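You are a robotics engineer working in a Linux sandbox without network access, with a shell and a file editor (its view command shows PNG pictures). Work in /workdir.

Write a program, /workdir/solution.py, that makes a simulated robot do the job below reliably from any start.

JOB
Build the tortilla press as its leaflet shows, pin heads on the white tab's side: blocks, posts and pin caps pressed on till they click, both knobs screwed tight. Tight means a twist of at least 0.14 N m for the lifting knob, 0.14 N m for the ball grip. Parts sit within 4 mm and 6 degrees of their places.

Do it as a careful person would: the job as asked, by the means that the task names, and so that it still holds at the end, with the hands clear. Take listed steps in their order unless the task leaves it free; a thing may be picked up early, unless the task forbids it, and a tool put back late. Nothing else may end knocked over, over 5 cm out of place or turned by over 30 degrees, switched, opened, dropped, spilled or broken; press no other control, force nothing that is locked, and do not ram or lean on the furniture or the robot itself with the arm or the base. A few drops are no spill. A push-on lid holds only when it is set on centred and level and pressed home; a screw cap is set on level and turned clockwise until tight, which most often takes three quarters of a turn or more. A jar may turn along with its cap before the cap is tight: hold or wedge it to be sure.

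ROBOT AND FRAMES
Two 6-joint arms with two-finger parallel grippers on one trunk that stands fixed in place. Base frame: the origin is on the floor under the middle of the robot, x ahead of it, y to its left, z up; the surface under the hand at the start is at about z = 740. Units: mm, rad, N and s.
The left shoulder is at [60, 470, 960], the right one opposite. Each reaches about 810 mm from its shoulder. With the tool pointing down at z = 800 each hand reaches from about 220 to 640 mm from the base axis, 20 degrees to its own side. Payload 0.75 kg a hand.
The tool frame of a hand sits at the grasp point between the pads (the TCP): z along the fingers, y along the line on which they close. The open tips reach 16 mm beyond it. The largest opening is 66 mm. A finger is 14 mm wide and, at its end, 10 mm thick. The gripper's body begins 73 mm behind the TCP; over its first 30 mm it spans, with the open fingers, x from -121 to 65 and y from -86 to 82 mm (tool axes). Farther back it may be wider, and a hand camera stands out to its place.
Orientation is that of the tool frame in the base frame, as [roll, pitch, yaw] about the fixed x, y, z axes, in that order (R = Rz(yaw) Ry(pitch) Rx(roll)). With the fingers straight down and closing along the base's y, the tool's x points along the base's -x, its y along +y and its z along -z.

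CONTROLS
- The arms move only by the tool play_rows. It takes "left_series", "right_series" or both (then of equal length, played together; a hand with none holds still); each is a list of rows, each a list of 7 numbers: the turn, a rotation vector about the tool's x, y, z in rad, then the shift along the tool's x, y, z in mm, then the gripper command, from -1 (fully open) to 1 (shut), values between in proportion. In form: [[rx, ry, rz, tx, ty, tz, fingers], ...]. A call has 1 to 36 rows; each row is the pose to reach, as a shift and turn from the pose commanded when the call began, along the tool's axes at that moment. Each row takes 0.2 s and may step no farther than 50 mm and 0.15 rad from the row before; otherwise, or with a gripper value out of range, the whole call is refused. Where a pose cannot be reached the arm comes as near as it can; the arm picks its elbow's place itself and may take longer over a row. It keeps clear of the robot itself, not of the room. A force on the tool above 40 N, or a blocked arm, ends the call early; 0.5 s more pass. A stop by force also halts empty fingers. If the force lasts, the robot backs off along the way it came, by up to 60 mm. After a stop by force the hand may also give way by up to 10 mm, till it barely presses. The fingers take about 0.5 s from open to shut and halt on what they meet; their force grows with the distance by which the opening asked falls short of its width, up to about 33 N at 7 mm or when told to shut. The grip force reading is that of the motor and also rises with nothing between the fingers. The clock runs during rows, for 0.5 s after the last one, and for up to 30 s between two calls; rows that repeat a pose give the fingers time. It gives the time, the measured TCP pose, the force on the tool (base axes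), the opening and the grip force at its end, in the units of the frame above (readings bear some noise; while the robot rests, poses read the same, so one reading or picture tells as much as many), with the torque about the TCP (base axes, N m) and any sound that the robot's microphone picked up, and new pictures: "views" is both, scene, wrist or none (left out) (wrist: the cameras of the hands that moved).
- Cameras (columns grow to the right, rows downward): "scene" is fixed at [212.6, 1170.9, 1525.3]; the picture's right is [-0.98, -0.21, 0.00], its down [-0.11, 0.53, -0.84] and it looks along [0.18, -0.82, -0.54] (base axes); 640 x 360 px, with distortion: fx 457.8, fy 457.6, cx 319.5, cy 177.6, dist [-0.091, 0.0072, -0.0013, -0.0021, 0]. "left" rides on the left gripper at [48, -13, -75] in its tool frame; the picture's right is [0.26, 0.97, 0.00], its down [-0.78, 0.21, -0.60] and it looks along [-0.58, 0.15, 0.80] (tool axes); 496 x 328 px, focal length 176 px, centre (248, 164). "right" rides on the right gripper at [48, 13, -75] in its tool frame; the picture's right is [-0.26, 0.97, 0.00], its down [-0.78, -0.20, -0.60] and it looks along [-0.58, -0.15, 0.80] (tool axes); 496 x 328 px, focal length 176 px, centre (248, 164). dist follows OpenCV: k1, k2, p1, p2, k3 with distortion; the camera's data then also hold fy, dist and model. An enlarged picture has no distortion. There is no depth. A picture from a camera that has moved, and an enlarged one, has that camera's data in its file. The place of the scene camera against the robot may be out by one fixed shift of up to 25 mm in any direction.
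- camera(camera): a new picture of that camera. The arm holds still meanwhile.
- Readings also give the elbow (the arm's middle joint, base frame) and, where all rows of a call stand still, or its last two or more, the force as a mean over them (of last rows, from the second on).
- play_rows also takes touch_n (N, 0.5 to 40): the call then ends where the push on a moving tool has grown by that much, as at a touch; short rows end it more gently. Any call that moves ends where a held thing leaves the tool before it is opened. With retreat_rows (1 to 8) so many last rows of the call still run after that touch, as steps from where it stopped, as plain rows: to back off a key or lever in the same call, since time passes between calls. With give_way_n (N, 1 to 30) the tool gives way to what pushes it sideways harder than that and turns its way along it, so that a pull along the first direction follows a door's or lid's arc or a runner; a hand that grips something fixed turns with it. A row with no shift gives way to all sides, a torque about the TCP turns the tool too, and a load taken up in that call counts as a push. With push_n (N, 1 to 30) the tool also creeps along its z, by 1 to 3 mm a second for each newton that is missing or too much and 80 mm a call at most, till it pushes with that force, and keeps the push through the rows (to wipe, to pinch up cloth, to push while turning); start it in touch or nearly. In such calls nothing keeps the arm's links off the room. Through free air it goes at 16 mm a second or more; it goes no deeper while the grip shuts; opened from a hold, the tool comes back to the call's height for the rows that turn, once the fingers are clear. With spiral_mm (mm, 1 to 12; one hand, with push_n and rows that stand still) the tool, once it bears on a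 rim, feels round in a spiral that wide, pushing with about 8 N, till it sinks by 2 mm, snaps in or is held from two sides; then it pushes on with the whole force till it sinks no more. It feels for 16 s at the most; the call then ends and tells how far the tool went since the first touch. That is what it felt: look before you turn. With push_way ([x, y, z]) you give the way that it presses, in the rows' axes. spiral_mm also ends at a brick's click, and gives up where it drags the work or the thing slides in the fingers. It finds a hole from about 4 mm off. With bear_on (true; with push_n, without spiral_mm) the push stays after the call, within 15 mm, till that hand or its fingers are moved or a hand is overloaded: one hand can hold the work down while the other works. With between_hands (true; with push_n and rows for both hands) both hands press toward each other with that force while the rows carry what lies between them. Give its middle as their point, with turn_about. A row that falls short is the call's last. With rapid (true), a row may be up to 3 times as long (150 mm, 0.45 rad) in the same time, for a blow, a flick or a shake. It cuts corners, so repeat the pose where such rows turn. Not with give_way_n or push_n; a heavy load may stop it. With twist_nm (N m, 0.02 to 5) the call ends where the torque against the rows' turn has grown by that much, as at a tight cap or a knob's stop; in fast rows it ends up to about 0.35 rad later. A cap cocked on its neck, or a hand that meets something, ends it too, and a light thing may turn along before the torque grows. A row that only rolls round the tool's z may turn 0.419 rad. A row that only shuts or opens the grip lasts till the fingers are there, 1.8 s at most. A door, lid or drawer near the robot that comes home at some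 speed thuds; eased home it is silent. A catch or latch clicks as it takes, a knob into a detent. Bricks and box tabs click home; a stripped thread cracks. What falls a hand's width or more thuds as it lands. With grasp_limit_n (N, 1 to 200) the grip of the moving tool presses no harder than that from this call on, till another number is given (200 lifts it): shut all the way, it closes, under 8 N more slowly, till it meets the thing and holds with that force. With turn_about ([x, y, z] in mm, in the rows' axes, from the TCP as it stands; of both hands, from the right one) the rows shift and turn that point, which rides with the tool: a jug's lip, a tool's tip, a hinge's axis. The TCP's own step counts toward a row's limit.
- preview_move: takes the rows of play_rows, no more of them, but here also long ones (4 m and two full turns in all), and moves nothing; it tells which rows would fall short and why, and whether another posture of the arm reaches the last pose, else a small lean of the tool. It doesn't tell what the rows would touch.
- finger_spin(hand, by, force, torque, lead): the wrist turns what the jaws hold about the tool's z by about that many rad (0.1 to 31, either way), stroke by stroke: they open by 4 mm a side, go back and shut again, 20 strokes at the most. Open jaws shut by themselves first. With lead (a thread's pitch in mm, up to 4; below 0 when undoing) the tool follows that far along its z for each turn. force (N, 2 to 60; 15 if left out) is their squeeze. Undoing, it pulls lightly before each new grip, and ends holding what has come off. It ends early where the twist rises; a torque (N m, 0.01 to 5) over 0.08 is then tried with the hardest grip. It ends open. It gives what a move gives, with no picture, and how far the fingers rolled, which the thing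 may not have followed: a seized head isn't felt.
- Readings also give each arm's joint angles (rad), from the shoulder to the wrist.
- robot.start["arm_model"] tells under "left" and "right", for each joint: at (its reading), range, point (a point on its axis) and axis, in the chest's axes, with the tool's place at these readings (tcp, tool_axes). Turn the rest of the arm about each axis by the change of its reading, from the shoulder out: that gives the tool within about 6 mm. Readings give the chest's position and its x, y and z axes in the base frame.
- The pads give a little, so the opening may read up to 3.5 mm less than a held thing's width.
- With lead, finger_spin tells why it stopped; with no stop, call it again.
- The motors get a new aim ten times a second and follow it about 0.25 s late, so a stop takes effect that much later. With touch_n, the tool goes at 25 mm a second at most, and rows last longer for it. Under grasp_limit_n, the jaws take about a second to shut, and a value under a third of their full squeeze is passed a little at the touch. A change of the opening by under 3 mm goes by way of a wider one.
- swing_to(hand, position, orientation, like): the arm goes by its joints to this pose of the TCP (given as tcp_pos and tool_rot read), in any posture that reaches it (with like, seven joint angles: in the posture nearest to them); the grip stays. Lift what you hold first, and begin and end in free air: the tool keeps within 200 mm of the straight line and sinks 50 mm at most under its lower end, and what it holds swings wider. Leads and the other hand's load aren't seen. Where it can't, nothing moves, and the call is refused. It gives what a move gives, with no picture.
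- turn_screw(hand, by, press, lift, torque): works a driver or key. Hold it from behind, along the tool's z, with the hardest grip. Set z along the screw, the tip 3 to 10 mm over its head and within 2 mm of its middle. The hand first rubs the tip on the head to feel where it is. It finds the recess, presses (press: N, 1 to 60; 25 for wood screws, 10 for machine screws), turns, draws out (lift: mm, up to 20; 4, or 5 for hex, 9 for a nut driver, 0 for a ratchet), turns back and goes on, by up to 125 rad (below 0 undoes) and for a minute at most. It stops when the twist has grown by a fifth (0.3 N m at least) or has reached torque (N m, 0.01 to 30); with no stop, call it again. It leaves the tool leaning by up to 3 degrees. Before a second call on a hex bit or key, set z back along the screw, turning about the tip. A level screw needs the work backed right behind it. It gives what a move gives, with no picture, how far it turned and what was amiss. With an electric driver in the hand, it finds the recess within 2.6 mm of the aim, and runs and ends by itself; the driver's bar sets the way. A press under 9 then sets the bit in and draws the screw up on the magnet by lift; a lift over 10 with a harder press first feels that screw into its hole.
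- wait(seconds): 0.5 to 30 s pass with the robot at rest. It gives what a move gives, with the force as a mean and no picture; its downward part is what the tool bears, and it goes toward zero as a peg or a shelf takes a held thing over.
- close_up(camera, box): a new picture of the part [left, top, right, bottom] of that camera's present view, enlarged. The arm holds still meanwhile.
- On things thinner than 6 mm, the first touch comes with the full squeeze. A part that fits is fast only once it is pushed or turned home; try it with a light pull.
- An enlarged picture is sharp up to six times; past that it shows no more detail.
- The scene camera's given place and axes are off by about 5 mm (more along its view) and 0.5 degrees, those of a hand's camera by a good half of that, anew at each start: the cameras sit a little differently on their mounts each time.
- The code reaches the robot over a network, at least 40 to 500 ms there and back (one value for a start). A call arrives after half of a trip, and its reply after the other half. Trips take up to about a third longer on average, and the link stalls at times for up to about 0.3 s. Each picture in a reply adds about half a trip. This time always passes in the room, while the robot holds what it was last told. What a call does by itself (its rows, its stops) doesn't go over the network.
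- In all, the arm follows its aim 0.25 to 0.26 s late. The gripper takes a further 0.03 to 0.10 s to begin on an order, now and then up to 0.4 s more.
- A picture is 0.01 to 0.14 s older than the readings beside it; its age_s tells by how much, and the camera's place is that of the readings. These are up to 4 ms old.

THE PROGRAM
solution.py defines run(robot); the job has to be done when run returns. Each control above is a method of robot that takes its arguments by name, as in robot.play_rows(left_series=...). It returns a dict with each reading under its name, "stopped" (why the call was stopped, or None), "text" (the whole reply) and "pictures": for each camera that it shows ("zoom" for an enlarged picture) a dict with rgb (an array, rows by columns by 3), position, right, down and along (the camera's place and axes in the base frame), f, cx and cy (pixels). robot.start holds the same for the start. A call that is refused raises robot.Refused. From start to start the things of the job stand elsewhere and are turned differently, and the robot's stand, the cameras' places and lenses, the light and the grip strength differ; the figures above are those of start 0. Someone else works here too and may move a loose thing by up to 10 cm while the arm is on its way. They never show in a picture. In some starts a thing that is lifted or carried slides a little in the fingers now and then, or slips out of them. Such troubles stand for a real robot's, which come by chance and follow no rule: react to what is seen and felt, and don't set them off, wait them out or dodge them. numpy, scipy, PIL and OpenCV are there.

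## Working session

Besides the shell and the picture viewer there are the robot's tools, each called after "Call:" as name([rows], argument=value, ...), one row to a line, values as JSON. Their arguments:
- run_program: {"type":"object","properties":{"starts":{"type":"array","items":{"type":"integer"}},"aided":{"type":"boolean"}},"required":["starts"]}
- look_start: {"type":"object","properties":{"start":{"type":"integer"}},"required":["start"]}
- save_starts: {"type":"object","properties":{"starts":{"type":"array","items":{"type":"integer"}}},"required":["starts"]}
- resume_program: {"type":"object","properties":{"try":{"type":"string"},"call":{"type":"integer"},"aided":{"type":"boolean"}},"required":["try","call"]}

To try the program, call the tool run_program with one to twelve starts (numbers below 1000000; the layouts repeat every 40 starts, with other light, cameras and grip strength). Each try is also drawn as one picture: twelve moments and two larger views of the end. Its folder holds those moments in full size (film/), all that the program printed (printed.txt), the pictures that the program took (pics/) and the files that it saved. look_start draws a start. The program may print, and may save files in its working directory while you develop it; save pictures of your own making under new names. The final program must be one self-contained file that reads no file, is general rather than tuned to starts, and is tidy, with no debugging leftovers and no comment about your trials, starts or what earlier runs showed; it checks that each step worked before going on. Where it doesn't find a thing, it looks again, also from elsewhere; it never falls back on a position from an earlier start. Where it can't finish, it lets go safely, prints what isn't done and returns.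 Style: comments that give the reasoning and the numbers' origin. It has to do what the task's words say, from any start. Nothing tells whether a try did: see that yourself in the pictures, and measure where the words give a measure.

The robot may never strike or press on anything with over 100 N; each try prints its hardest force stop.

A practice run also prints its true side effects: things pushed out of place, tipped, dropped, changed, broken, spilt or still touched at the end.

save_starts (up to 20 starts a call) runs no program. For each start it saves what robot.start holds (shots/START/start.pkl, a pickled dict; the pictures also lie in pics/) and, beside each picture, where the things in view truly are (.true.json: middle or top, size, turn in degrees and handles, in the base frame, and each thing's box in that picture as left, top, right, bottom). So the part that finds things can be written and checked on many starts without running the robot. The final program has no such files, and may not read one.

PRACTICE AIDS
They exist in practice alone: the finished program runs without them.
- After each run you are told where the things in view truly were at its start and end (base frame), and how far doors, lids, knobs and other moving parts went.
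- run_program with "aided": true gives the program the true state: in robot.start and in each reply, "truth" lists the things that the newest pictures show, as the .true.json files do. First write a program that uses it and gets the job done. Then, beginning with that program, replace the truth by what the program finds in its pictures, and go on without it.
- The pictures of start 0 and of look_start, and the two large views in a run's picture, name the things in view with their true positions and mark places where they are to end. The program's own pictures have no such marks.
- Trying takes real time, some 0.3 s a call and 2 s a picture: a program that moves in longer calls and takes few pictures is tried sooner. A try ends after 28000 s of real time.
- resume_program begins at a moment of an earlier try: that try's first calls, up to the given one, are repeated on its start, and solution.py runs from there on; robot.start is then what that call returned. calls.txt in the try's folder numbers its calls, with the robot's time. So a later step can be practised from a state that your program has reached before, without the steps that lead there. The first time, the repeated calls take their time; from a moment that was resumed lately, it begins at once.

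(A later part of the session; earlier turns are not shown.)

```bash
cd /workdir; sed -n 1071,1156p runs/042_start127/trace.txt | cut -c1-250
```

```text
 628 1054.0 #### step cap
 628 1054.0 straighten  plate 3.50
 628 1054.0 straighten  lever 4.50
 628 1054.0 slide_press  (Capping Capping Placing)
 628 1054.0  = False
 628 1054.0 plan cap21 3.5 right width 16  0.8/34 > 0.3/34 [358.1 -73.4 748. ]z[-0.81  0.59  0.  ] False cpu 0.8
 628 1054.0 grasp  cap21 Hold
 628 1054.0  travel  left [ 330.  440. 1010.]z[ 0.  0. -1.]
 629 1062.3  travel  right [ 526.6 -130.2  825.8]z[ 0.56 -0.   -0.83]
 631 1068.5  fit rest ok sup 0.80 sur 2.5 det 0.75 n 234 d [ 0.6  0.3 -1.4] [0.1 0.6 0. ] sd [0.1  0.06 0.16] [0.2 0.2 0.1]
 632 1068.5  fit cap ok sup 0.85 sur 0.7 det 0.00 n 75 d [ 0.4 -0.7 -0.3] [-0.1  0.   0. ] sd [0.16 0.92 0.14] [1.4 0.8 0.9]
 634 1074.0  close_in right [ 526.6 -130.8  789.8]z[ 0.56  0.   -0.83] None 3.3/-0.6/0.2 1.4/-0.6/0.3 [0.7 1.2 0.6] trim [-1. -3. -2.  2.  2. -5.] F [-6.1 -5.8  2.5]
 635 1074.0  fit cap ok sup 0.85 sur 0.7 det 0.00 n 74 d [0.3 0.1 0.2] [-0.5  0.1  0. ] sd [0.17 0.74 0.13] [1.3 0.8 0.9]
 636 1076.7  close_in right [ 526.7 -130.9  789.7]z[ 0.55  0.   -0.83] None 1.2/0.3/0.5 [ 0.7  0.9 -0.3] trim [-2. -2. -2.  3. -5. -9.] F [-6.5 -5.3  4.2]
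 637 1078.4  glide right [ 526.7 -130.9  770.7]z[ 0.55  0.   -0.83] left [-0.8 -2.9 -2. ] F [-2.3 -2.3  3.1] 
 638 1079.8  fingers right 0 gap 14.8
 639 1081.7 glide right [ 528.  -128.1  802.4]z[ 0.56  0.01 -0.83] left [-2.2 -2.3 -0.8] F [ 1.   1.1 -5.9] 
 640 1081.7 fit cap ok sup 0.86 sur 0.8 det 0.00 n 43 d [0.  0.  0.7] [ 1.3 -0.4  0. ] sd [0.24 0.84 0.21] [2.2 0.9 1.2]
 640 1081.7 set_down  right [358.1 -73.4 748. ]z[-0.81  0.59 -0.  ]
 640 1081.7  travel  right [352.9 -69.7 788.8]z[-0.44  0.32 -0.84]
 642 1090.0  fit cap ok sup 0.92 sur 0.4 det 0.00 n 45 d [-0.1  0.2 -0.1] [ 0.  -0.2  0. ] sd [0.22 0.78 0.19] [2.  0.9 1.2]
 643 1092.7  close_in right [352.8 -69.6 771.9]z[-0.44  0.32 -0.84] None 2.3/-1.4/0.3 [-2.1  0.8  1.4] trim [-0. -4. -3.  0. -1. -2.] F [-7.4 -6.1  3.6]
 644 1094.3  glide right [352.8 -69.6 762.9]z[-0.44  0.32 -0.84] left [-2.   0.7 -0.3] F [-6.  -6.1  4. ] 
 644 1094.3  let_go  right room=12
 645 1095.4   fingers right 26.8 gap 26.8
 646 1097.7  glide right [355. -70. 818.]z[-0.44  0.33 -0.84] left [-2.  -1.2  0.5] F [ 1.2  1.4 -5.6] 
 647 1097.7  fit cap ok sup 0.94 sur 1.2 det 0.00 n 74 d [ 2.2  1.7 -0.4] [-0.3 -0.1  0.1] sd [0.18 0.97 0.13] [1.2 1.  1.3]
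 647 1097.7 plan cap21 0.9 left width 16  0.2/12 > 0.3/12 [494.8 120.5 812.2]z[ 0.57  0.82 -0.  ] True cpu 0.4
 647 1097.7 grasp  cap21 Hold
 647 1097.7  travel  right [ 330. -440. 1010.]z[ 0.  0. -1.]
 648 1101.8  travel  left [351.  -64.9 816.5]z[ 0.17 -0.12 -0.98]
 650 1108.6  fit cap ok sup 0.92 sur 0.5 det 0.00 n 76 d [-0.2  0.1  0.6] [-0.2  0.  -0.1] sd [0.16 0.91 0.18] [0.9 0.9 1.3]
 651 1111.3  close_in left [350.7 -64.7 780.5]z[ 0.17 -0.12 -0.98] None 2.5/2.3/0.4 [-2.4  0.6 -2.3] trim [ 1. -4. -3.  1.  6. -1.] F [-2.   3.7  1.8]
 652 1111.3  fit cap ok sup 0.87 sur 0.8 det 0.83 n 137 d [-0.2 -0.1  0.4] [-0.  -0.2  0. ] sd [0.14 0.64 0.14] [0.7 0.7 1.3]
 653 1114.1  close_in left [350.5 -64.7 780.5]z[ 0.17 -0.12 -0.98] None 0.9/2.9/0.2 [ 0.7  0.5 -2.9] trim [ 1. -1. -3. -0.  3. -2.] F [ 0.8 -2.   3.1]
 654 1115.8  glide left [350.5 -64.7 761.5]z[ 0.17 -0.12 -0.98] left [ 1.4 -0.3  0. ] F [ 0.4 -1.3  3.6] 
 655 1117.1  fingers left 0 gap 14.5
 656 1119.1 glide left [348.8 -63.9 790.2]z[ 0.17 -0.12 -0.98] left [ 0.8 -2.3  2.8] F [ 3.  -5.8 -5. ] 
 657 1119.1 fit cap ok sup 0.93 sur 1.5 det 0.00 n 41 d [-0.2  1.3  0.5] [3.5 0.  0.1] sd [0.22 0.77 0.2 ] [1.4 1.  1.2]
 657 1119.1 line_up  Fitting
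 657 1119.1  travel  left [511.9 145.  849.5]z[-0.15 -0.22 -0.97]
 660 1130.0  fit base ok sup 0.90 sur 0.6 det 0.91 n 250 d [-0.3 -0.1 -0.5] [-0.   0.1 -0. ] sd [0.09 0.1  0.15] [0.1 0.1 0. ]
 661 1130.0  fit cap ok sup 0.88 sur 1.2 det 0.00 n 43 d [-0.  -1.   0.2] [-1.4 -0.  -0. ] sd [0.18 0.74 0.19] [1.4 0.9 1.2]
 663 1135.5  close_in left [511.7 144.6 824. ]z[-0.14 -0.2  -0.97] None 3.0/0.2/0.6 1.0/0.1/0.3 [ 0.4 -0.4 -0.8] trim [ 1. -3. -3.  1.  0. -0.] F [ 8.9 -5.2 -3.1]
 664 1135.5  fit base ok sup 0.89 sur 0.6 det 0.90 n 217 d [-0.1 -0.2 -0.4] [ 0.1 -0.1  0. ] sd [0.08 0.11 0.17] [0.1 0.1 0. ]
 665 1135.5  fit cap ok sup 0.77 sur 0.5 det 0.00 n 43 d [ 0.  -0.4 -0. ] [ 0.  -0.1  0. ] sd [0.18 0.75 0.2 ] [1.4 1.  1.2]
 665 1135.5 reach  Hold base8 [0. 1. 0.] alone=False
 665 1135.5  travel  right [442.7  45.1 854.6]z[ 0.27  0.39 -0.88]
 667 1140.5  fit base ok sup 0.88 sur 1.2 det 0.86 n 205 d [ 0.2 -1.   0.1] [0.2 0.1 0.1] sd [0.1  0.15 0.22] [0.2 0.1 0.1]
 668 1143.3  close_in right [442.6  44.8 824.6]z[ 0.27  0.39 -0.88] None 1.5/-1.5/0.8 [-0.2 -1.7 -1.3] trim [-1. -1. -7.  1.  4. -5.] F [ -8.7 -11.5   1.3]
 669 1143.3  fit base ok sup 0.89 sur 0.8 det 0.86 n 241 d [0.2 0.1 0.1] [ 0.1 -0.   0.1] sd [0.1  0.14 0.3 ] [0.2 0.1 0.1]
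 670 1146.0  close_in right [443.2  45.6 824.6]z[ 0.27  0.39 -0.88] None 0.6/-0.9/0.3 [-1.  -0.4 -0. ] trim [-0. -4. -3.  1.  4. -1.] F [ -9.  -12.2   1.4]
 670 1146.0  = function
 671 1147.5 glide right [448.   52.6 824.6]z[ 0.27  0.39 -0.88] left [0.4 0.9 0.1] F [ -8.3 -13.    1.1] 
 671 1147.5 enter  Fitting 5 (1.60 1.60)
 672 1149.9  close_in left [508.6 140.1 823.7]z[-0.14 -0.2  -0.97] None 0.9/-0.0/0.1 [ 0.7 -0.4  0.4] trim [ 1. -2. -6.  2.  2. -1.] F [ 9.2 -5.9 -3.6]
 673 1151.4  glide left [504.1 133.5 823.7]z[-0.14 -0.2  -0.97] left [ 0.5 -0.7 -0.1] F [ 6.9 -3.4 -3.3] miss [-0.8 -0.1  1.8] turn [ 0.1 -0.1  0.2]
 674 1151.4  fit base ok sup 0.91 sur 0.5 det 0.91 n 248 d [-0.2 -0.  -0.1] [-0.1  0.   0. ] sd [0.08 0.12 0.14] [0.1 0.1 0. ]
 675 1151.4  fit cap ok sup 0.72 sur 0.4 det 0.00 n 36 d [-0.  -0.2 -0.1] [-0.7 -0.1 -0. ] sd [0.17 0.73 0.21] [1.7 0.9 1.2]
 675 1151.4 pinch  Fitting right function 4
 676 1154.4    > play_rows {} heard: pop, snap
 676 1154.4  both [('left', array([10.75, -3.91, -4.11]), array([504. , 133.5, 823.7])), ('right', array([ -9.96, -13.07,   0.12]), array([450.4,  53.5, 830. ]))] miss [ 0.1 -0.1  1.4] turn [-0.2 -0.2 -0.1]
 677 1156.5  both [('left', array([11.88, -3.7 , -3.62]), array([504.3, 134.1, 824.3])), ('right', array([3.2 , 3.62, 0.67]), array([452.5,  53.4, 827.5]))] miss [ 0.1 -0.7  2.1] turn [-0.2 -0.4 -0.1]
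 678 1158.6  both [('left', array([12.72, -3.01, -3.96]), array([504.1, 134. , 824.7])), ('right', array([ 7.06,  8.31, -1.6 ]), array([451.1,  53.9, 826.8]))] miss [-0.  -1.1  1.9] turn [-0.2 -0.4 -0.1]
 679 1160.7  both [('left', array([13.82, -1.7 , -3.54]), array([502.7, 133.5, 824.3])), ('right', array([ 8.1 ,  9.04, -3.  ]), array([450. ,  53. , 822.7]))] miss [-0.9 -0.7  0.6] turn [-0.3 -0.3 -0. ]
 680 1162.9  both [('left', array([10.94,  4.11, -4.18]), array([502.6, 133.4, 824.8])), ('right', array([ 0.69, -0.56, -4.26]), array([450.1,  52.8, 822.7]))] miss [-0.9 -1.2  0.5] turn [-0.3 -0.4 -0. ]
 681 1163.8    > play_rows {} left hand out of reach, approached as far as the arm can: row 1 (row 1: the arm would meet the other arm; short by 4.0 mm and 0.0 rad)
 681 1163.8  !! Trouble("a hand can't get to where it was sent") 
 682 1165.5   > play_rows {} heard: pop
 682 1165.5 glide right [441.5  43.2 824.6]z[ 0.27  0.39 -0.88] left [-3.3 -1.5 -3. ] F [ 8.7 12.6 -2.2] 
 683 1167.8 glide right [444.8  44.8 877.6]z[ 0.27  0.39 -0.88] left [-0.9 -1.  -2.1] F [ 1.   0.9 -5. ] 
 683 1167.8 #### TROUBLE Trouble("a hand can't get to where it was sent") play:377 < pinch:515 < cap:489
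 683 1167.8 recover 
 683 1167.8  withdraw  left
 684 1170.0   glide left [511.9 146.6 826.9]z[-0.14 -0.2  -0.97] left [10.5 13.1 -2.7] F [-8.5  3.2 -1.4] miss [-2.2 -6.5 -0.6] turn [-2.4  0.5  0.1]
 685 1171.9   glide left [501.4 133.5 854.5]z[-0.16 -0.22 -0.96] left [ 5.7  2.5 10.5] F [ 6.6 -3.2 -6.2] 
 685 1171.9  withdraw  right
 686 1174.4   glide right [446.3  46.2 942.2]z[ 0.28  0.4  -0.87] left [-0.4 -0.3 -3.2] F [ 4.   5.9 -3.2] 
 687 1174.4  fit cap ok sup 0.69 sur 0.5 det 0.00 n 30 d [-0.   0.5  0. ] [0.5 0.  0. ] sd [0.18 0.82 0.2 ] [1.9 1.  1.2]
 687 1174.4  set_down  left [524.7 198.9 748. ]z[ 0.31  0.95 -0.  ]
 687 1174.4   travel  right [ 330. -440. 1010.]z[ 0.  0. -1.]
 688 1178.8   travel  left [529.8 212.8 785.6]z[-0.1  -0.22 -0.97]
 689 1181.4      > play_rows {} heard: pop
 690 1181.4   fit cap FAIL sup 0.21 sur 0.6 det 0.00 n 41 d [-0.   0.2  0.3] [ 1.1 -0.   0. ] sd [0.21 0.94 0.26] [1.8 1.1 1.2]
 691 1181.4   fit cap FAIL sup 0.31 sur 2.2 det 0.21 n 126 d [ 0.  -5.9  0.9] [-21.2   0.2  -0.1] sd [0.17 0.66 0.44] [1.2 1.  1.2]
 692 1181.4   fit cap best 11/21 sup 0.49 sur 2.5 det 0.51 n 81 d [-0.9 -6.6  3.7] [-3.5 -0.  -0. ] sd [0.23 1.33 0.81] [1.5 0.4 0.4]
```

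```bash
cd /workdir; sed -n 1338,1372p runs/042_start124/trace.txt | cut -c1-300; echo; sed -n 1047,1075p runs/042_start128/trace.txt | cut -c1-300
```

```text
 782 1447.8  SLIDE to [362.2   4.8] 81.8 via [377.2  94.8] [('left', array([128., -59.,  23.]), array([-0.21,  0.12, -0.97]), np.float64(0.1)), ('right', array([-128.,  -58.,   23.]), array([ 0.47, -0.  , -0.88]), np.float64(0.3))]
 782 1447.8  reach  Hold base8 [-1. -0. -0.] alone=True
 782 1447.8   travel  right [ 330. -440. 1010.]z[ 0.  0. -1.]
 783 1451.1   travel  left [470.8 315.  793.8]z[-0.16 -0.2  -0.97]
 785 1454.2   fit base ok sup 0.81 sur 1.2 det 0.79 n 319 d [ 1.   0.6 -0.2] [-0.  -0.2 -0.2] sd [0.08 0.13 0.26] [0.1 0.1 0.1]
 786 1457.1   close_in left [470.7 315.2 763.8]z[-0.16 -0.19 -0.97] None 1.4/1.2/0.3 [ 1.2 -1.4  0.4] trim [-1. -2. -6. -1.  6.  2.] F [-6.3  1.2  2.9]
 787 1457.1   fit base ok sup 0.87 sur 0.6 det 0.90 n 228 d [ 0.2 -0.1 -0.2] [-0. -0. -0.] sd [0.1  0.19 0.32] [0.2 0.1 0.1]
 788 1460.1   close_in left [470.6 314.3 763.8]z[-0.16 -0.19 -0.97] None 0.4/0.3/0.3 [ 0.  -0.3  0.3] trim [-1. -4. -3.  1.  2. -2.] F [-6.1  2.1  3.1]
 788 1460.1   = function
 788 1460.1  reach  Hold base8 [1. 0. 0.] alone=False
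 788 1460.1   travel  right [428.8  31.4 795.7]z[ 0.06  0.46 -0.89]
 790 1464.6   fit base ok sup 0.87 sur 1.4 det 0.76 n 315 d [0.1 0.2 0.1] [-0.3 -0.2 -0.1] sd [0.17 0.27 0.39] [0.1 0.2 0.1]
 791 1467.5   close_in right [429.5  38.2 765.6]z[ 0.06  0.46 -0.89] None 0.8/0.6/0.3 [ 0.5  0.5 -0.7] trim [ 0.  1. -6.  3.  8. -4.] F [-3.1 -4.1  2.5]
 792 1467.5   fit base ok sup 0.89 sur 1.1 det 0.00 n 170 d [ 1.1  0.2 -0.2] [ 0.  -0.1 -0. ] sd [0.43 0.55 0.49] [0.1 0.2 0.2]
 793 1470.4   close_in right [429.6  39.2 765.6]z[ 0.06  0.46 -0.89] None 1.1/-1.1/0.3 [ 0.5 -1.2 -0.9] trim [-1. -1. -0.  6.  3. -5.] F [-4.9 -7.4  2.4]
 793 1470.4   = function
 794 1473.7  both [('left', array([-8.9, 14.1,  4.7]), array([469.2, 301.6, 760.3])), ('right', array([-10.4, -23.9,   1.7]), array([434.2,  48.8, 764.1]))]
 795 1476.5  both [('left', array([-4. , 16.3,  1.7]), array([467.4, 273.5, 760.7])), ('right', array([ 9.8,  5.5, -5.3]), array([434.2,  20.1, 766.9]))]
 796 1479.3  both [('left', array([-4.5, 17.9, -0.1]), array([460.4, 243.7, 761.2])), ('right', array([ 7.7,  3.5, -6.4]), array([423. ,  -9.4, 763.1]))]
 797 1482.1  both [('left', array([-2.5, 16.4,  1. ]), array([452.7, 210.9, 762.1])), ('right', array([ 5.1,  1.5, -5.5]), array([412.6, -38.7, 763.9]))]
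 798 1485.1  both [('left', array([-2.2, 17. ,  2.7]), array([452.5, 182.7, 762.9])), ('right', array([ 5.3,  1.7, -6.1]), array([408.6, -66.4, 763.3]))]
 799 1487.9  both [('left', array([-4.2, 18.8, -0.7]), array([445.5, 150.3, 763.3])), ('right', array([ 5. , -0.7, -3.1]), array([405.6, -99.1, 762.6]))]
 800 1490.8  both [('left', array([-4.9, 12. ,  2. ]), array([424.4,  97.4, 767.7])), ('right', array([ 7.1,  4.7, -5.2]), array([ 400.1, -121.9,  767.3]))]
 801 1493.4  both [('left', array([ 9.3, -7.4, -4.4]), array([425.8, 107.4, 769.9])), ('right', array([ 6.3,  4.9, -5.6]), array([ 398.6, -134.4,  766.3]))]
 802 1495.4  glide left [426.5 114.4 799.9]z[-0.14 -0.23 -0.96] left [-0.3  0.1 -2.2] F [10.1 -6.6 -3.8] 
 803 1498.0  glide left [426.8 114.3 862.1]z[-0.14 -0.24 -0.96] left [-1.5 -1.  -3. ] F [ 1.3 -0.8 -4.8] 
 804 1500.0  glide right [ 397.2 -148.7  796.9]z[ 0.06  0.48 -0.87] left [-1.9  0.1  0.6] F [ 5.1  4.5 -6. ] 
 805 1502.6  glide right [ 399.1 -148.8  856.3]z[ 0.05  0.48 -0.87] left [-1.4  1.9  1.1] F [-0.5  0.6 -5. ] 
 805 1502.6  !! Trouble('the press has slipped from between the hands') 
 805 1502.6 #### TROUBLE Trouble('the press has slipped from between the hands') slide:424 < slide_press:461 < cap:475
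 805 1502.6 recover 
 805 1502.6  withdraw  left
 806 1505.2   glide left [428.8 114.9 926.9]z[-0.13 -0.24 -0.96] left [-1.  -1.3 -1.9] F [ 1.7 -1.5 -5.5] 
 806 1505.2  withdraw  right
 807 1507.9   glide right [ 400.8 -150.5  916.5]z[ 0.06  0.48 -0.88] left [-0.   0.6  0.8] F [ 0.9  1.4 -5.2] 

 681 1111.5  SLIDE to [373.4  59.5] 108.2 via [363.4  89.5] [('left', array([128., -59.,  23.]), array([-0.21,  0.12, -0.97]), np.float64(0.1)), ('right', array([-128.,  -58.,   23.]), array([ 0.47, -0.  , -0.88]), np.float64(0.2))]
 681 1111.5  reach  Hold base8 [-1. -0. -0.] alone=True
 681 1111.5   travel  left [416.9 257.7 795. ]z[-0.13 -0.21 -0.97]
 683 1140.4   fit base ok sup 0.83 sur 0.8 det 0.76 n 319 d [ 0.4  0.  -0. ] [-0.2 -0.  -0. ] sd [0.07 0.12 0.26] [0.1 0.1 0.1]
 684 1143.2   close_in left [416.9 257.8 765. ]z[-0.13 -0.21 -0.97] None 0.7/0.9/0.3 [ 0.3 -0.9  0.6] trim [-1. -3.  2.  2. -4. -2.] F [-5.8  2.9  2.7]
 685 1143.2   fit base ok sup 0.89 sur 0.7 det 0.84 n 254 d [ 0.  -0.4  0.2] [0. 0. 0.] sd [0.07 0.14 0.32] [0.2 0.1 0.1]
 686 1146.0   close_in left [417.  256.8 765. ]z[-0.13 -0.21 -0.97] None 1.3/0.5/0.2 [ 1.  -0.5  0.8] trim [-0. -3. -1.  1. -2. -2.] F [-6.3  3.   2. ]
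 686 1146.0   = function
 686 1146.0  reach  Hold base8 [1. 0. 0.] alone=False
 686 1146.0   travel  right [406.9 -28.9 795.2]z[ 0.01  0.47 -0.88]
 688 1150.2   fit base ok sup 0.88 sur 1.4 det 0.73 n 305 d [-0.7 -1.6 -0.5] [-0.3  0.1 -0.1] sd [0.19 0.29 0.39] [0.1 0.2 0.1]
 689 1153.0   close_in right [407.4 -22.1 765.2]z[ 0.01  0.47 -0.88] None 1.5/-1.0/0.6 [ 1.4 -1.   0.5] trim [-1. -2. -5. -8.  5.  8.] F [-6.4 -4.9  2.9]
 690 1153.0   fit base ok sup 0.88 sur 0.5 det 0.55 n 188 d [0.2 0.1 0. ] [ 0.  -0.1 -0. ] sd [0.41 0.54 0.47] [0.1 0.2 0.2]
 691 1155.8   close_in right [407.3 -21.1 765.2]z[ 0.01  0.47 -0.88] None 0.3/-0.3/0.2 [-0.3 -0.3 -0.1] trim [-2. -3. -3. -4.  3.  1.] F [-7.1 -8.2  2.9]
 691 1155.8   = function
 692 1158.9  both [('left', array([-7.7, 13.7, -0.2]), array([417.9, 243.9, 762.1])), ('right', array([ -8. , -19.5,   1.7]), array([412.3, -11.3, 764.4]))]
 693 1161.7  both [('left', array([ 9.6, 10.1, -9.4]), array([416.9, 238.6, 762.3])), ('right', array([-11.3, -15.9,   4.9]), array([427.9, -15.5, 769.9]))]
 694 1164.4  both [('left', array([ 11.3,   9.1, -10.6]), array([410.2, 225.5, 763. ])), ('right', array([-11.9, -15.8,   3.5]), array([437.8, -26.2, 766.4]))]
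 695 1167.1  both [('left', array([ 7.6,  2.8, -6.6]), array([393.7, 190.9, 769.5])), ('right', array([-9.9, -8.3,  2.7]), array([441. , -20.2, 766.1]))]
 696 1169.6  both [('left', array([ 7.4, -5. , -4.6]), array([391.8, 202.3, 770.6])), ('right', array([11.2,  9.3, -4.9]), array([444. , -31.7, 765.9]))]
 697 1171.6  glide left [388.7 215.9 800.6]z[-0.03 -0.26 -0.96] left [-0.9  0.7 -1. ] F [ 6.1 -5.3 -5.3] 
 698 1174.1  glide left [389.5 215.2 861.6]z[-0.03 -0.27 -0.96] left [-1.2  0.6 -1.6] F [ 0.9 -1.2 -6.6] 
 699 1176.0  glide right [446.9 -45.6 796.9]z[-0.11  0.47 -0.87] left [ 0.6 -0.7  0.7] F [ 8.9  6.7 -4.6] 
 700 1178.5  glide right [446.3 -44.9 856.2]z[-0.11  0.47 -0.88] left [-1.3  0.  -2.4] F [ 7.7  4.8 -4.5] 
 700 1178.5  !! Trouble('the press has slipped from between the hands') 
 700 1178.5 #### TROUBLE Trouble('the press has slipped from between the hands') slide:424 < slide_press:461 < cap:475
 700 1178.5 recover 
 700 1178.5  withdraw  left
 701 1181.0   glide left [391.7 214.4 924.7]z[-0.02 -0.28 -0.96] left [-1.4  0.2 -1.6] F [ 0.8 -0.7 -5.1] 
```

```bash
cd /workdir; sed -n 325,377p src/e_arm.py; sed -n 1505,1545p runs/042_start124/trace.txt | cut -c1-260;  sed -n 1665,1720p runs/042_start124/trace.txt | cut -c1-260; grep -n "SQUEEZE =\|DRAG =" src/*.py
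```

```text
        corners = np.r_[corner, corner + share * size].clip(0, np.r_[size, size])
        reply = self.link.call("close_up", camera=self.side, box=[float(v) for v in corners])
        picture = Picture(reply["pictures"]["zoom"], self.tint)
        self.arrive(self.angles(picture.read @ inv(self.read_mount)))
        return picture


class Link:
    """Calls the robot and hands the readings to both arms. It also keeps count of the sounds:
    a part snaps as it clicks home, and pops if it comes loose again."""

    def __init__(self, robot):
        self.robot, self.arms, self.reply = robot, [], robot.start
        # All snaps; snaps less pops, and the most that this has come to; whether a thread has cracked.
        self.snaps, self.clicks, self.most, self.cracked = 0, 0, 0, False

    def call(self, control, **arguments):
        try:
            self.reply = getattr(self.robot, control)(**arguments)
        except self.robot.Refused as refusal:
            raise Trouble(f"the robot refused: {refusal}") from None
        sounds = " ".join(line for line in self.reply["text"].splitlines() if line.startswith("heard"))
        for sound in re.findall("snap|pop", sounds):
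            self.snaps += sound == "snap"
            self.clicks += 1 if sound == "snap" else -1
            self.most = max(self.most, self.clicks)
        self.cracked |= "crack" in sounds
        if "clock" in self.reply:
            for arm in self.arms:
                arm.read(self.reply)
        return self.reply

    def play(self, moves, **options):
        """One call of rows, for one arm or both."""
        series = {f"{arm.side}_series": arm.series(poses) for arm, poses in moves.items()}
        reply = self.call("play_rows", **series, **options)
        stopped, fell_short = reply["stopped"], "hand out of reach" in reply["text"]
        for arm, poses in moves.items():
            # After a stop the robot holds the arm where it is, so the command lies above it by the sag.
            # After a row that fell short, only the forces tell how far the command has got.
            held = Posture(arm, arm.q + Posture(arm, arm.q).sag()).tool
            arm.command = held if stopped else arm.felt_command if fell_short else poses[-1]
            arm.rests *= not (stopped or fell_short)
        for arm in self.arms:
            if arm.held and arm.gap < EMPTY:
                part = arm.held
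                part.ride_on(None if arm.load else arm.taken_from)
                arm.held = arm.load = None
                raise Trouble(f"the {part.kind} slipped out of the fingers", lost=part)
        if stopped:
            raise Trouble(f"the arm was stopped: {stopped}")
        if fell_short:
            raise Trouble("a hand can't get to where it was sent")
 895 1670.8  = function
 896 1672.7 glide left [417.3  67.8 823.1]z[-0.53 -0.42 -0.74] left [-1.1  1.8 -0.4] F [13.  -9.5 -4. ] 
 896 1672.7 enter  Fitting 5 (1.60 1.60)
 897 1675.1  close_in right [316.2  97.9 824.8]z[ 0.29  0.15 -0.95] None 0.5/-0.9/0.3 [-1.  -0.1  0.1] trim [ 0. -4.  0.  1. -0.  0.] F [ 7.  18.5 -3.8]
 898 1676.7  glide right [323.6  94.9 824.7]z[ 0.29  0.15 -0.95] left [ 3.  -0.6  1.4] F [ 5.8 17.9 -3.2] miss [-0.9  1.2  4.5] turn [ 0.  -0.1 -0. ]
 899 1678.1  glide right [324.6  94.5 824.7]z[ 0.29  0.15 -0.95] left [ 3.7 -0.9  1. ] F [ 2.2  8.1 -4.5] miss [-0.7  0.9  4.3] turn [ 0.2 -0.2  0. ]
 900 1678.1  fit base ok sup 0.85 sur 1.5 det 0.80 n 222 d [0.2 0.1 0. ] [-0.3 -0.1 -0.2] sd [0.2  0.28 0.27] [0.1 0.1 0.2]
 901 1678.1  fit cap ok sup 0.85 sur 0.4 det 0.88 n 64 d [0.1 0.2 0.1] [-0.4  0.  -0. ] sd [0.19 0.69 0.23] [1.  0.9 1.2]
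 902 1680.8  glide right [314.4  98.7 824.9]z[ 0.28  0.15 -0.95] left [1.2 0.5 3.2] F [ -4.5 -14.    1.1] miss [-1.8  2.9 12.5] turn [ 0.2 -0.4  0.4]
 903 1680.8  fit base ok sup 0.83 sur 0.8 det 0.80 n 203 d [ 0.  -0.2 -0.3] [-0.   0.   0.1] sd [0.2  0.22 0.28] [0.1 0.1 0.1]
 904 1680.8  fit cap ok sup 0.76 sur 1.5 det 0.79 n 95 d [0.  1.  0.4] [ 2.4 -0.5  0. ] sd [0.19 0.64 0.18] [0.8 0.8 1.2]
 905 1684.3  close_in right [316.2  98.3 825.8]z[ 0.31  0.13 -0.94] None 0.8/0.2/0.2 [0.3 0.2 0.7] trim [-0. -3. -3.  1.  3.  1.] F [ 6.9 17.8 -2.5]
 906 1685.9  glide right [323.7  95.3 825.8]z[ 0.31  0.13 -0.94] left [ 2.7 -0.3 -0.8] F [ 5.2 14.4 -2.2] miss [ 0.  -1.4  4.1] turn [0.1 0.  0. ]
 907 1687.3  glide right [324.6  94.9 825.8]z[ 0.31  0.13 -0.94] left [ 3.2 -1.  -1.4] F [-1.4 -2.2 -2.8] miss [ 0.6 -1.8  3.9] turn [ 0.1 -0.1 -0.1]
 908 1687.3  fit base ok sup 0.85 sur 0.8 det 0.81 n 231 d [-0.1  0.1 -0.1] [-0.1 -0.1 -0. ] sd [0.18 0.26 0.26] [0.1 0.1 0.1]
 909 1687.3  fit cap ok sup 0.80 sur 0.9 det 0.89 n 67 d [ 0.  -0.4 -0.3] [-1.6  0.1 -0. ] sd [0.18 0.68 0.21] [1.1 0.9 1.2]
 910 1690.0  glide right [314.3  98.8 825.8]z[ 0.29  0.14 -0.95] left [ 0.5 -3.2 -5.7] F [ 6.4 16.9 -2.4] miss [ 4.8 -5.3 13.2] turn [ 0.  -0.1 -0.7]
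 911 1690.0  fit base ok sup 0.83 sur 0.7 det 0.79 n 215 d [-0.3 -0.2  0.1] [-0.   0.1  0.1] sd [0.19 0.23 0.28] [0.1 0.1 0.1]
 912 1690.0  fit cap ok sup 0.77 sur 0.2 det 0.87 n 97 d [ 0. -0.  0.] [-0.3  0.1  0. ] sd [0.18 0.63 0.17] [0.8 0.8 1.3]
 914 1695.9  close_in right [316.   97.6 825.2]z[ 0.29  0.15 -0.95] None 1.0/0.4/0.3 0.5/0.7/0.2 [ 0.7 -0.  -0.4] trim [-0. -4. -4. -0.  5.  3.] F [ 4.5 14.2 -3.3]
 915 1697.7  glide right [323.4  94.6 825.2]z[ 0.29  0.15 -0.95] left [ 1.1 -0.6 -0.7] F [ 3.7 11.4 -2.8] miss [ 0.3 -0.6  2.8] turn [0.1 0.1 0. ]
 916 1697.7  fit base ok sup 0.84 sur 0.7 det 0.81 n 230 d [ 0.3 -0.  -0. ] [-0.1 -0.1 -0.1] sd [0.17 0.27 0.25] [0.1 0.1 0.1]
 917 1697.7  fit cap ok sup 0.85 sur 0.5 det 0.88 n 61 d [ 0.  -0.2 -0.1] [-0.8  0.1 -0. ] sd [0.18 0.7  0.24] [1.2 0.9 1.3]
 917 1697.7 pinch  Fitting left function 5
 918 1701.4  both [('right', array([ 3.96, 17.74, -2.31]), array([320.5,  96.1, 826.7])), ('left', array([11.42, -6.69,  2.4 ]), array([415.6,  67.3, 827.1]))] miss [ 0.5 -1.5  4.9] turn [-0.  -0.2  0.1]
 919 1703.6  both [('right', array([ 3.23, 19.02, -2.91]), array([319.7,  96.3, 824.8])), ('left', array([-5.01,  2.95,  1.09]), array([414.9,  67.6, 827.9]))] miss [-0.   0.3  5.9] turn [ 0.2 -0.5  0. ]
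 920 1705.8  both [('right', array([-0.64, 11.21, -3.48]), array([320.4,  95.7, 825.5])), ('left', array([-5.66,  6.2 ,  4.28]), array([414.7,  65.7, 827.6]))] miss [-0.2 -0.4  5. ] turn [ 0.3 -0.3 -0. ]
 921 1708.0  both [('right', array([-7.49, -0.91, -3.56]), array([320. ,  95.6, 827.2])), ('left', array([-0.68,  1.42,  0.94]), array([414.6,  66.7, 827.7]))] miss [ 0.  -2.   5.3] turn [ 0.3 -0.3  0.2]
 922 1710.2  both [('right', array([-7.08,  8.86, -3.41]), array([320.1,  95.5, 826.8])), ('left', array([ 7.97, -2.57,  5.17]), array([413.5,  66.7, 827.3]))] miss [-0.1 -1.7  5.2] turn [ 0.4 -0.1  0.1]
 923 1711.6    > play_rows {} stops so far: 1 | stopped in row 3 (left hand): the arm was blocked (hand on something outside); the commanded pose is now the measured one
 923 1711.6  !! Trouble('the arm was stopped: stopped in row 3 (left hand): the arm was blocked (hand on something outside); the commanded pose is now the measured one') 
 924 1713.6   > play_rows {} stops so far: 1
 924 1713.6 glide left [427.8  63.2 823.1]z[-0.53 -0.42 -0.74] left [ 0.2 -1.4  1.2] F [-6.4  4.7  1.1] 
 925 1716.0   > play_rows {} stops so far: 1
 925 1716.0 glide left [427.6  64.7 871.9]z[-0.54 -0.41 -0.73] left [-0.7 -1.8 -0.5] F [ 5.7 -3.9 -4.3] 
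 925 1716.0 #### TROUBLE Trouble('the arm was stopped: stopped in row 3 (left hand): the arm was blocked (hand on something outside); the commanded pose is now the measured one') play:375 < pinch:515 < cap:489
 925 1716.0 recover 
 925 1716.0  withdraw  left
 926 1718.7     > play_rows {} stops so far: 1
 926 1718.7   glide left [428.3  66.5 932.4]z[-0.55 -0.41 -0.73] left [-1.3 -1.9  0.6] F [ 3.7 -2.6 -3. ] 
 926 1718.7  withdraw  right
 992 1841.9    > play_rows {} stops so far: 1
 992 1841.9  glide right [312.7  99.7 822.1]z[ 0.27  0.16 -0.95] left [ 0.2 -0.4 -1.5] F [ 3.4  8.  -2.8] miss [ 0.5 -0.7 11.9] turn [ 0.1 -0.2  0. ]
 993 1841.9  fit base ok sup 0.83 sur 1.4 det 0.79 n 207 d [-0.3 -0.1 -0. ] [0.1 0.  0.2] sd [0.18 0.22 0.26] [0.1 0.1 0.1]
 994 1841.9  fit cap ok sup 0.67 sur 0.9 det 0.81 n 102 d [-0.1  0.5  0.3] [1.5 0.4 0. ] sd [0.18 0.63 0.17] [0.8 0.8 1.3]
 995 1845.4    > play_rows {} stops so far: 1
 995 1845.4  close_in right [314.2  98.3 822. ]z[ 0.29  0.15 -0.95] None 0.8/-0.1/0.2 [ 0.2  0.8 -0.3] trim [  1.  -1. -12.  -1.   8.   2.] F [ 6.6 16.6 -2.7]
 996 1847.0    > play_rows {} stops so far: 1
 996 1847.0  glide right [321.6  95.3 822. ]z[ 0.29  0.15 -0.95] left [ 2.3 -0.1 -0.5] F [ 0.5  3.9 -2.5] miss [-1.4 -0.3  3.7] turn [ 0.  0. -0.]
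 997 1847.0  fit base ok sup 0.86 sur 0.4 det 0.82 n 228 d [0.  0.  0.1] [ 0.1 -0.   0. ] sd [0.19 0.25 0.26] [0.1 0.1 0.1]
 998 1847.0  fit cap ok sup 0.72 sur 0.6 det 0.87 n 74 d [ 0.1 -0.1 -0.1] [-1.1 -0.2 -0. ] sd [0.18 0.65 0.2 ] [1.  0.9 1.3]
 999 1849.7    > play_rows {} stops so far: 1
 999 1849.7  glide right [312.4  99.  822.1]z[ 0.27  0.16 -0.95] left [-0.3  0.2  0.2] F [-0.3 -1.   2. ] miss [-1.1  0.6 11.1] turn [-0.2 -0.3 -0.2]
1000 1849.7  fit base ok sup 0.84 sur 1.1 det 0.80 n 203 d [-0.3 -0.4 -0. ] [0. 0. 0.] sd [0.19 0.22 0.27] [0.1 0.1 0.1]
1001 1849.7  fit cap ok sup 0.66 sur 1.1 det 0.77 n 101 d [-0.1  0.6  0.3] [ 1.9  0.5 -0. ] sd [0.19 0.64 0.17] [0.8 0.8 1.3]
1002 1853.2    > play_rows {} stops so far: 1
1003 1855.6    > play_rows {} stops so far: 1
1004 1858.0    > play_rows {} stops so far: 1
1004 1858.0  close_in right [314.7  99.3 821.7]z[ 0.3   0.14 -0.94] None 1.3/0.4/0.1 0.9/0.5/0.3 0.5/0.4/0.2 [ 0.5  0.2 -0.2] trim [ -0.  -0. -11.  -1.   7.   0.] F [ 4.2 14.  -2.9]
1005 1859.7    > play_rows {} stops so far: 1
1005 1859.7  glide right [322.1  96.3 821.7]z[ 0.3   0.14 -0.94] left [ 1.6 -0.6 -0.8] F [ 2.6  8.8 -3.6] miss [0.3 0.8 3.2] turn [-0.  -0.1  0.1]
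1006 1859.7  fit base ok sup 0.85 sur 0.5 det 0.81 n 236 d [ 0.3  0.3 -0.3] [-0.  -0.1 -0.1] sd [0.15 0.24 0.23] [0.1 0.1 0.1]
1007 1859.7  fit cap ok sup 0.68 sur 0.9 det 0.84 n 71 d [ 0.1 -0.2 -0.2] [-1.5 -0.3  0. ] sd [0.18 0.66 0.2 ] [1.  0.8 1.3]
1007 1859.7 pinch  Fitting left function 5
1008 1863.1    > play_rows {} heard: pop | stops so far: 1
1008 1863.1  both [('right', array([ 0.31,  4.44, -3.05]), array([326.1,  94.6, 822.4])), ('left', array([-2.56,  1.95,  5.85]), array([416.9,  66.5, 830.9]))] miss [ 0.   0.7 -2.9] turn [-0.1  0.1 -0.1]
1009 1865.3    > play_rows {} stops so far: 1
1009 1865.3  both [('right', array([ 2.35, 13.71, -3.44]), array([326.3,  94.7, 823.2])), ('left', array([-1.65,  2.01,  2.68]), array([416.1,  66.8, 830.9]))] miss [ 0.5  0.1 -3. ] turn [-0.2  0.3 -0.2]
1010 1867.5    > play_rows {} heard: snap | stops so far: 1
1010 1867.5  both [('right', array([ 0.52, 11.56, -2.28]), array([326.6,  95.1, 825.6])), ('left', array([ 1.03, -0.11,  1.66]), array([414.7,  67.3, 830.4]))] miss [ 2.1 -1.7 -3.1] turn [-0.2  0.3 -0.2]
1011 1869.9    > play_rows {} stops so far: 1
1011 1869.9  both [('right', array([-0.57, 12.44, -3.15]), array([326.3,  95. , 824.7])), ('left', array([-3.84,  4.77,  5.97]), array([413.4,  67.5, 830. ]))] miss [ 1.5 -1.  -2.9] turn [-0.2  0.2 -0.3]
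1012 1872.1    > play_rows {} stops so far: 1
1012 1872.1  both [('right', array([-10.94,  -3.28,  -4.56]), array([326.4,  94.2, 826.4])), ('left', array([-1.38,  3.94,  2.4 ]), array([414.6,  66. , 830.3]))] miss [ 1.6 -2.9 -3.3] turn [-0.3  0.2  0.1]
1013 1873.1    > play_rows {} right hand out of reach, approached as far as the arm can: row 1 (row 1: the arm would meet the other arm; short by 4.0 mm and 0.0 rad) | stops so far: 1
1013 1873.1  !! Trouble("a hand can't get to where it was sent") 
1014 1874.9   > play_rows {} heard: pop | stops so far: 1
1014 1874.9 glide left [427.8  63.4 823.1]z[-0.53 -0.42 -0.74] left [ 4.8  3.2 -6.8] F [-10.2   8.3   2.4] 
1015 1877.3   > play_rows {} stops so far: 1
1015 1877.3 glide left [423.   60.2 880. ]z[-0.54 -0.41 -0.73] left [ 8.9  5.3 -6.4] F [ 2.4 -1.1 -5.1] 
1015 1877.3 #### TROUBLE Trouble("a hand can't get to where it was sent") play:377 < pinch:515 < cap:489
1015 1877.3 recover 
1015 1877.3  withdraw  left
1016 1879.9     > play_rows {} stops so far: 1
1016 1879.9   glide left [414.1  54.9 946.4]z[-0.56 -0.39 -0.74] left [ 8.2  4.8 -9.4] F [ 0.2 -0.3 -4.3] 
1016 1879.9  withdraw  right
1017 1882.0     > play_rows {} stops so far: 1
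1017 1882.0   glide right [340.6  89.4 855.6]z[ 0.29  0.15 -0.95] left [0.8 1.7 6.5] F [ 4.9 12.  -5.8] 
1018 1882.0  fit cap FAIL sup 0.37 sur 0.6 det 0.40 n 103 d [-0.1  0.5  0.1] [-0.  -0.2  0. ] sd [0.19 0.7  0.23] [1.1 0.9 1.3]
1019 1882.0  fit cap ok sup 0.72 sur 1.7 det 0.00 n 23 d [-1.5  5.8  2.8] [13.4  3.   0. ] sd [0.53 2.09 0.26] [2.5 1.2 1.4]
1019 1882.0  set_down  right [466.3  13.1 749.8]z[-0.31 -0.95 -0.  ]
1019 1882.0   travel  left [ 330.  440. 1010.]z[ 0.  0. -1.]
1020 1889.4      > play_rows {} stops so far: 1
1020 1889.4   travel  right [466.   -1.8 789.7]z[-0.08  0.48 -0.87]
1021 1897.7      > play_rows {} heard: pop | stops so far: 1
1022 1899.7      > play_rows {} stops so far: 1
1023 1899.7   fit cap FAIL sup 0.08 sur 0.1 det 0.00 n 29 d [-0.   0.1  0. ] [ 0.   0.1 -0. ] sd [0.47 1.73 0.33] [2.6 1.2 1.4]
src/h_skills.py:5:SQUEEZE = 10.0   # in N, on the press while it is slid
src/h_skills.py:6:DRAG = 6.0       # in N: it slides under about that much; its feet stand 110 mm from its middle
```

View /workdir/runs/042_start124/film.png

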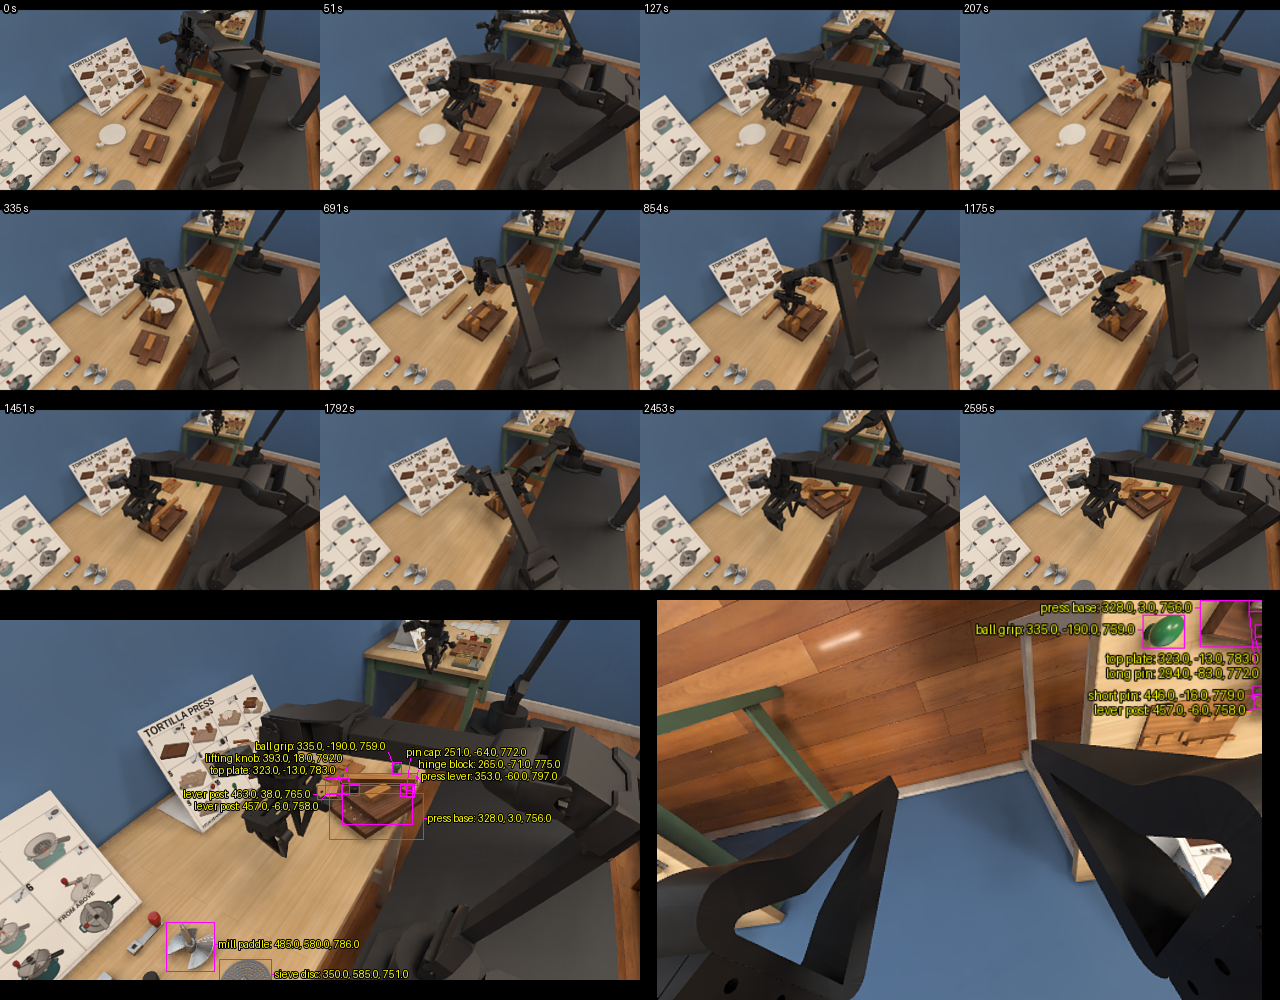

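```bash
cd /workdir; sed -n 228,258p src/h_skills.py; grep -n "def see" -A52 src/f_world.py | head -120; grep -n "def leaning" -B1 -A16 src/e_arm.py; grep -n "def commands" -A24 src/e_arm.py
```

```text
        self.spot(arm, lever)

    def withdraw(self, arm):
        """After some trouble: takes a load back out of its seat, lets go of anything else, and rises."""
        fitting = arm.fitting
        if arm.load:
            if fitting and np.linalg.norm(fitting.miss()) < fitting.lead_in + 10:
                arm.glide(moved(arm.pose, min(fitting.short() - fitting.lead_in - 10, 0) * fitting.way), 30)
        elif arm.held:
            self.let_go(arm, arm.taken_from)
        elif arm.opening < arm.gap - EMPTY:
            arm.set_fingers(arm.gap + 8)
        arm.fitting = None
        if arm.pose[2, 3] < TABLE + 150:
            self.rise(arm, 25 if arm.load else 60)

    # Fitting
    def see_work(self, arm, host, touched=False):
        """The press slides under 3 N, so after a touch it may stand anywhere near its old place."""
        if host.holder:
            self.see_work(arm, host.holder, touched)
        for shifts, degrees in ((1.5, 0.7) if touched else (0, 0), (5, 2.5), (12, 6))[:2 if host.holder else 3]:
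            host.loosen([shifts, shifts, 0], [0, 0, degrees])
            # The load may hide nearly all of it.
            if self.world.see(arm, host) or self.world.in_sight(arm, host) < 100:
                return
        raise Trouble(f"the {host.kind} is not where it was", lost=host)

    def look_at(self, fitting, touched=False):
        self.see_work(fitting.arm, fitting.host, touched)
        self.check_load(fitting.arm)
143:    def see(self, arm, thing, start=None):
144-        """Finds a thing near where it is expected, or near a start, and learns from it."""
145-        picture = self.frame_up(arm, thing, start)
146-        guess, rates, spread = self.expect(arm, thing)
147-        fitting = functools.partial(Fit, [picture], thing.shape, guess, spread, self.blockers(arm, thing))
148-        # Stronger edges nearby can draw a wide search off, most of all from the dark plate on the dark
149-        # base. So narrow searches are made too.
150-        starts = [guess]
151-        if thing.kind in HINGED and isinstance(thing.holder, Thing):
152-            starts = [guess @ swung(thing.kind, degrees) for degrees in np.arange(-4.5, 5, 1.5)]
153-        elif thing.kind == "ball" and thing is arm.load and arm.fitting:
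154-            # Only its neck shows how it has rolled between the pads.
155-            starts += [guess @ shift(z=BALL) @ turn(tilt) @ shift(z=-BALL) for tilt in (*ring(9 * DEG, 6), *ring(18 * DEG, 9))]
156-        fits = [fitting(start if start is None else inv(arm.eye) @ start)] + [fitting(pose, near=True) for pose in starts]
157-        fit = max(fits, key=lambda fit: fit.merit)
158-        found = fit.support >= least_support(thing) and fit.surprise < 5.5
159-        if found:
160-            self.belief.settle(rates, spread, own_difference(guess, fit.pose), fit.spread)
161-        return found
162-
163-    def best_of(self, arm, thing, shape, picture, guesses, riders=(), unlikely=()):
164-        """Of several (pose in the room, spread) guesses for a thing, the one that fits best: its
165-        index and its fit. A few edges fit anywhere, so they count for less. Riders only hide it.
166-        A guess whose index is among the unlikely has to fit clearly better than the others."""
167-        back, blockers = inv(arm.eye), self.blockers(arm, thing)
168-        fits = [Fit([picture], shape, back @ pose, spread,
169-                    blockers + [(part.shape, back @ pose @ inv(thing.pose) @ part.pose) for part in riders])
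170-                for pose, spread in guesses]
171-        for fit in fits:
172-            fit.support *= min(fit.count / 40, 1) * (fit.surprise < 5.5)
173-        return max(enumerate(fits), key=lambda entry: entry[1].merit * (0.88 if entry[0] in unlikely else 1))
174-
175-    def reverses(self, arm, thing):
176-        """But for its holes, a block or post looks the same end for end. If they show that it lies the
177-        other way round than was thought, this takes note and says so."""
178-        flip = shift(*2 * thing.shape.middle) @ turn(np.pi * X)
179-        guesses = [(pose, spread_of(0.5, 1)) for pose in (thing.pose, thing.pose @ flip)]
180-        flipped, _ = self.best_of(arm, thing, thing.shape, self.frame_up(arm, thing), guesses, unlikely=[1])
181-        if flipped:
182-            thing.place.follow(thing.place.value @ flip, carry(flip) @ thing.place.rates)
183-        return flipped
184-
185-    def in_sight(self, arm, thing):
186-        """How many mm of a thing's edges the camera should see."""
187-        outline = Outline(arm.lens, thing.shape, self.expect(arm, thing)[0], self.blockers(arm, thing), most=2000)
188-        return np.sum(4 / outline.scale)
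189-
190-    def find_fingers(self, arm):
191-        """The fingertips in the picture tell how the camera sits on the hand."""
192-        shape = fingers(round(arm.gap))
193-        picture = arm.shoot(apply(arm.pose, [(0, side * (arm.gap / 2 + 8), 8) for side in (1, -1)]), 12)
194-        guess, rates = relative(arm.known_eye(), arm.known())
195-        spread = self.belief.spread(rates) + spread_of(0.3, 0.1)
295-
296:    def leaning(self, goal, force, yielding=False):
297-        """Commands that lean on what holds the hand at a goal. They are worked out joint by joint,
298-        so that the force has no part that would shove the work sideways. A yielding hand only
299-        stands against the force: it is not helped over its own friction, and goes by the force read."""
300-        q, now = self.solve(goal), self.angles(self.command)
301-        aim = q + self.sag(q, force) + now - self.angles(self.felt_command) if yielding else self.lead(q, force)
302-        return [Posture(self, q).tool for q in np.linspace(now, aim, 6)[[1, 2, 3, 4, 5, 5, 5]]]
303-
304-    def set_fingers(self, opening, rows=2, **options):
305-        self.opening = float(np.clip(opening, 0, OPEN))
306-        self.play([self.command] * rows, **options)
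307-
308-    # Looking
309-    def shoot(self, points=None, margin=0.0, finest=0.2):
310-        """A picture of these points of the room with a margin round them, or of the whole view.
311-        It is not enlarged beyond finest mm to a pixel."""
312-        size = np.array([self.lens.width, self.lens.height], float)
195:    def commands(self, path, forces=itertools.repeat((0, 0, 0))):
196-        poses, before = [], self.q
197-        for q, force in zip(path, forces):
198-            self.ways, before = np.where(np.abs(q - before) > 0.0004, q > before, self.ways), q
199-            poses.append(Posture(self, self.lead(q, force)).tool)
200-        return poses
201-
202-    def rows(self, poses):
203-        """The poses, with more put in wherever a step is longer than a row may be."""
204-        steps, before = [], self.command
205-        for pose in poses:
206-            way = own_difference(before, pose)
207-            limit = 0.41 if np.abs(way[:5]).max() < 1e-6 else 0.145
208-            count = int(max(np.linalg.norm(way[:3]) / 48, np.linalg.norm(way[3:]) / limit)) + 1
209-            steps += [between(before, pose, (k + 1) / count) for k in range(count)]
210-            before = pose
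211-        return steps
212-
213-    def series(self, poses):
214-        ways = [own_difference(self.command, pose) for pose in poses]
215-        return [[*map(float, way[3:]), *map(float, way[:3]), float(1 - 2 * self.opening / OPEN)] for way in ways]
216-
217-    def play(self, poses, **options):
218-        """Goes through commanded poses."""
219-        while poses:
```

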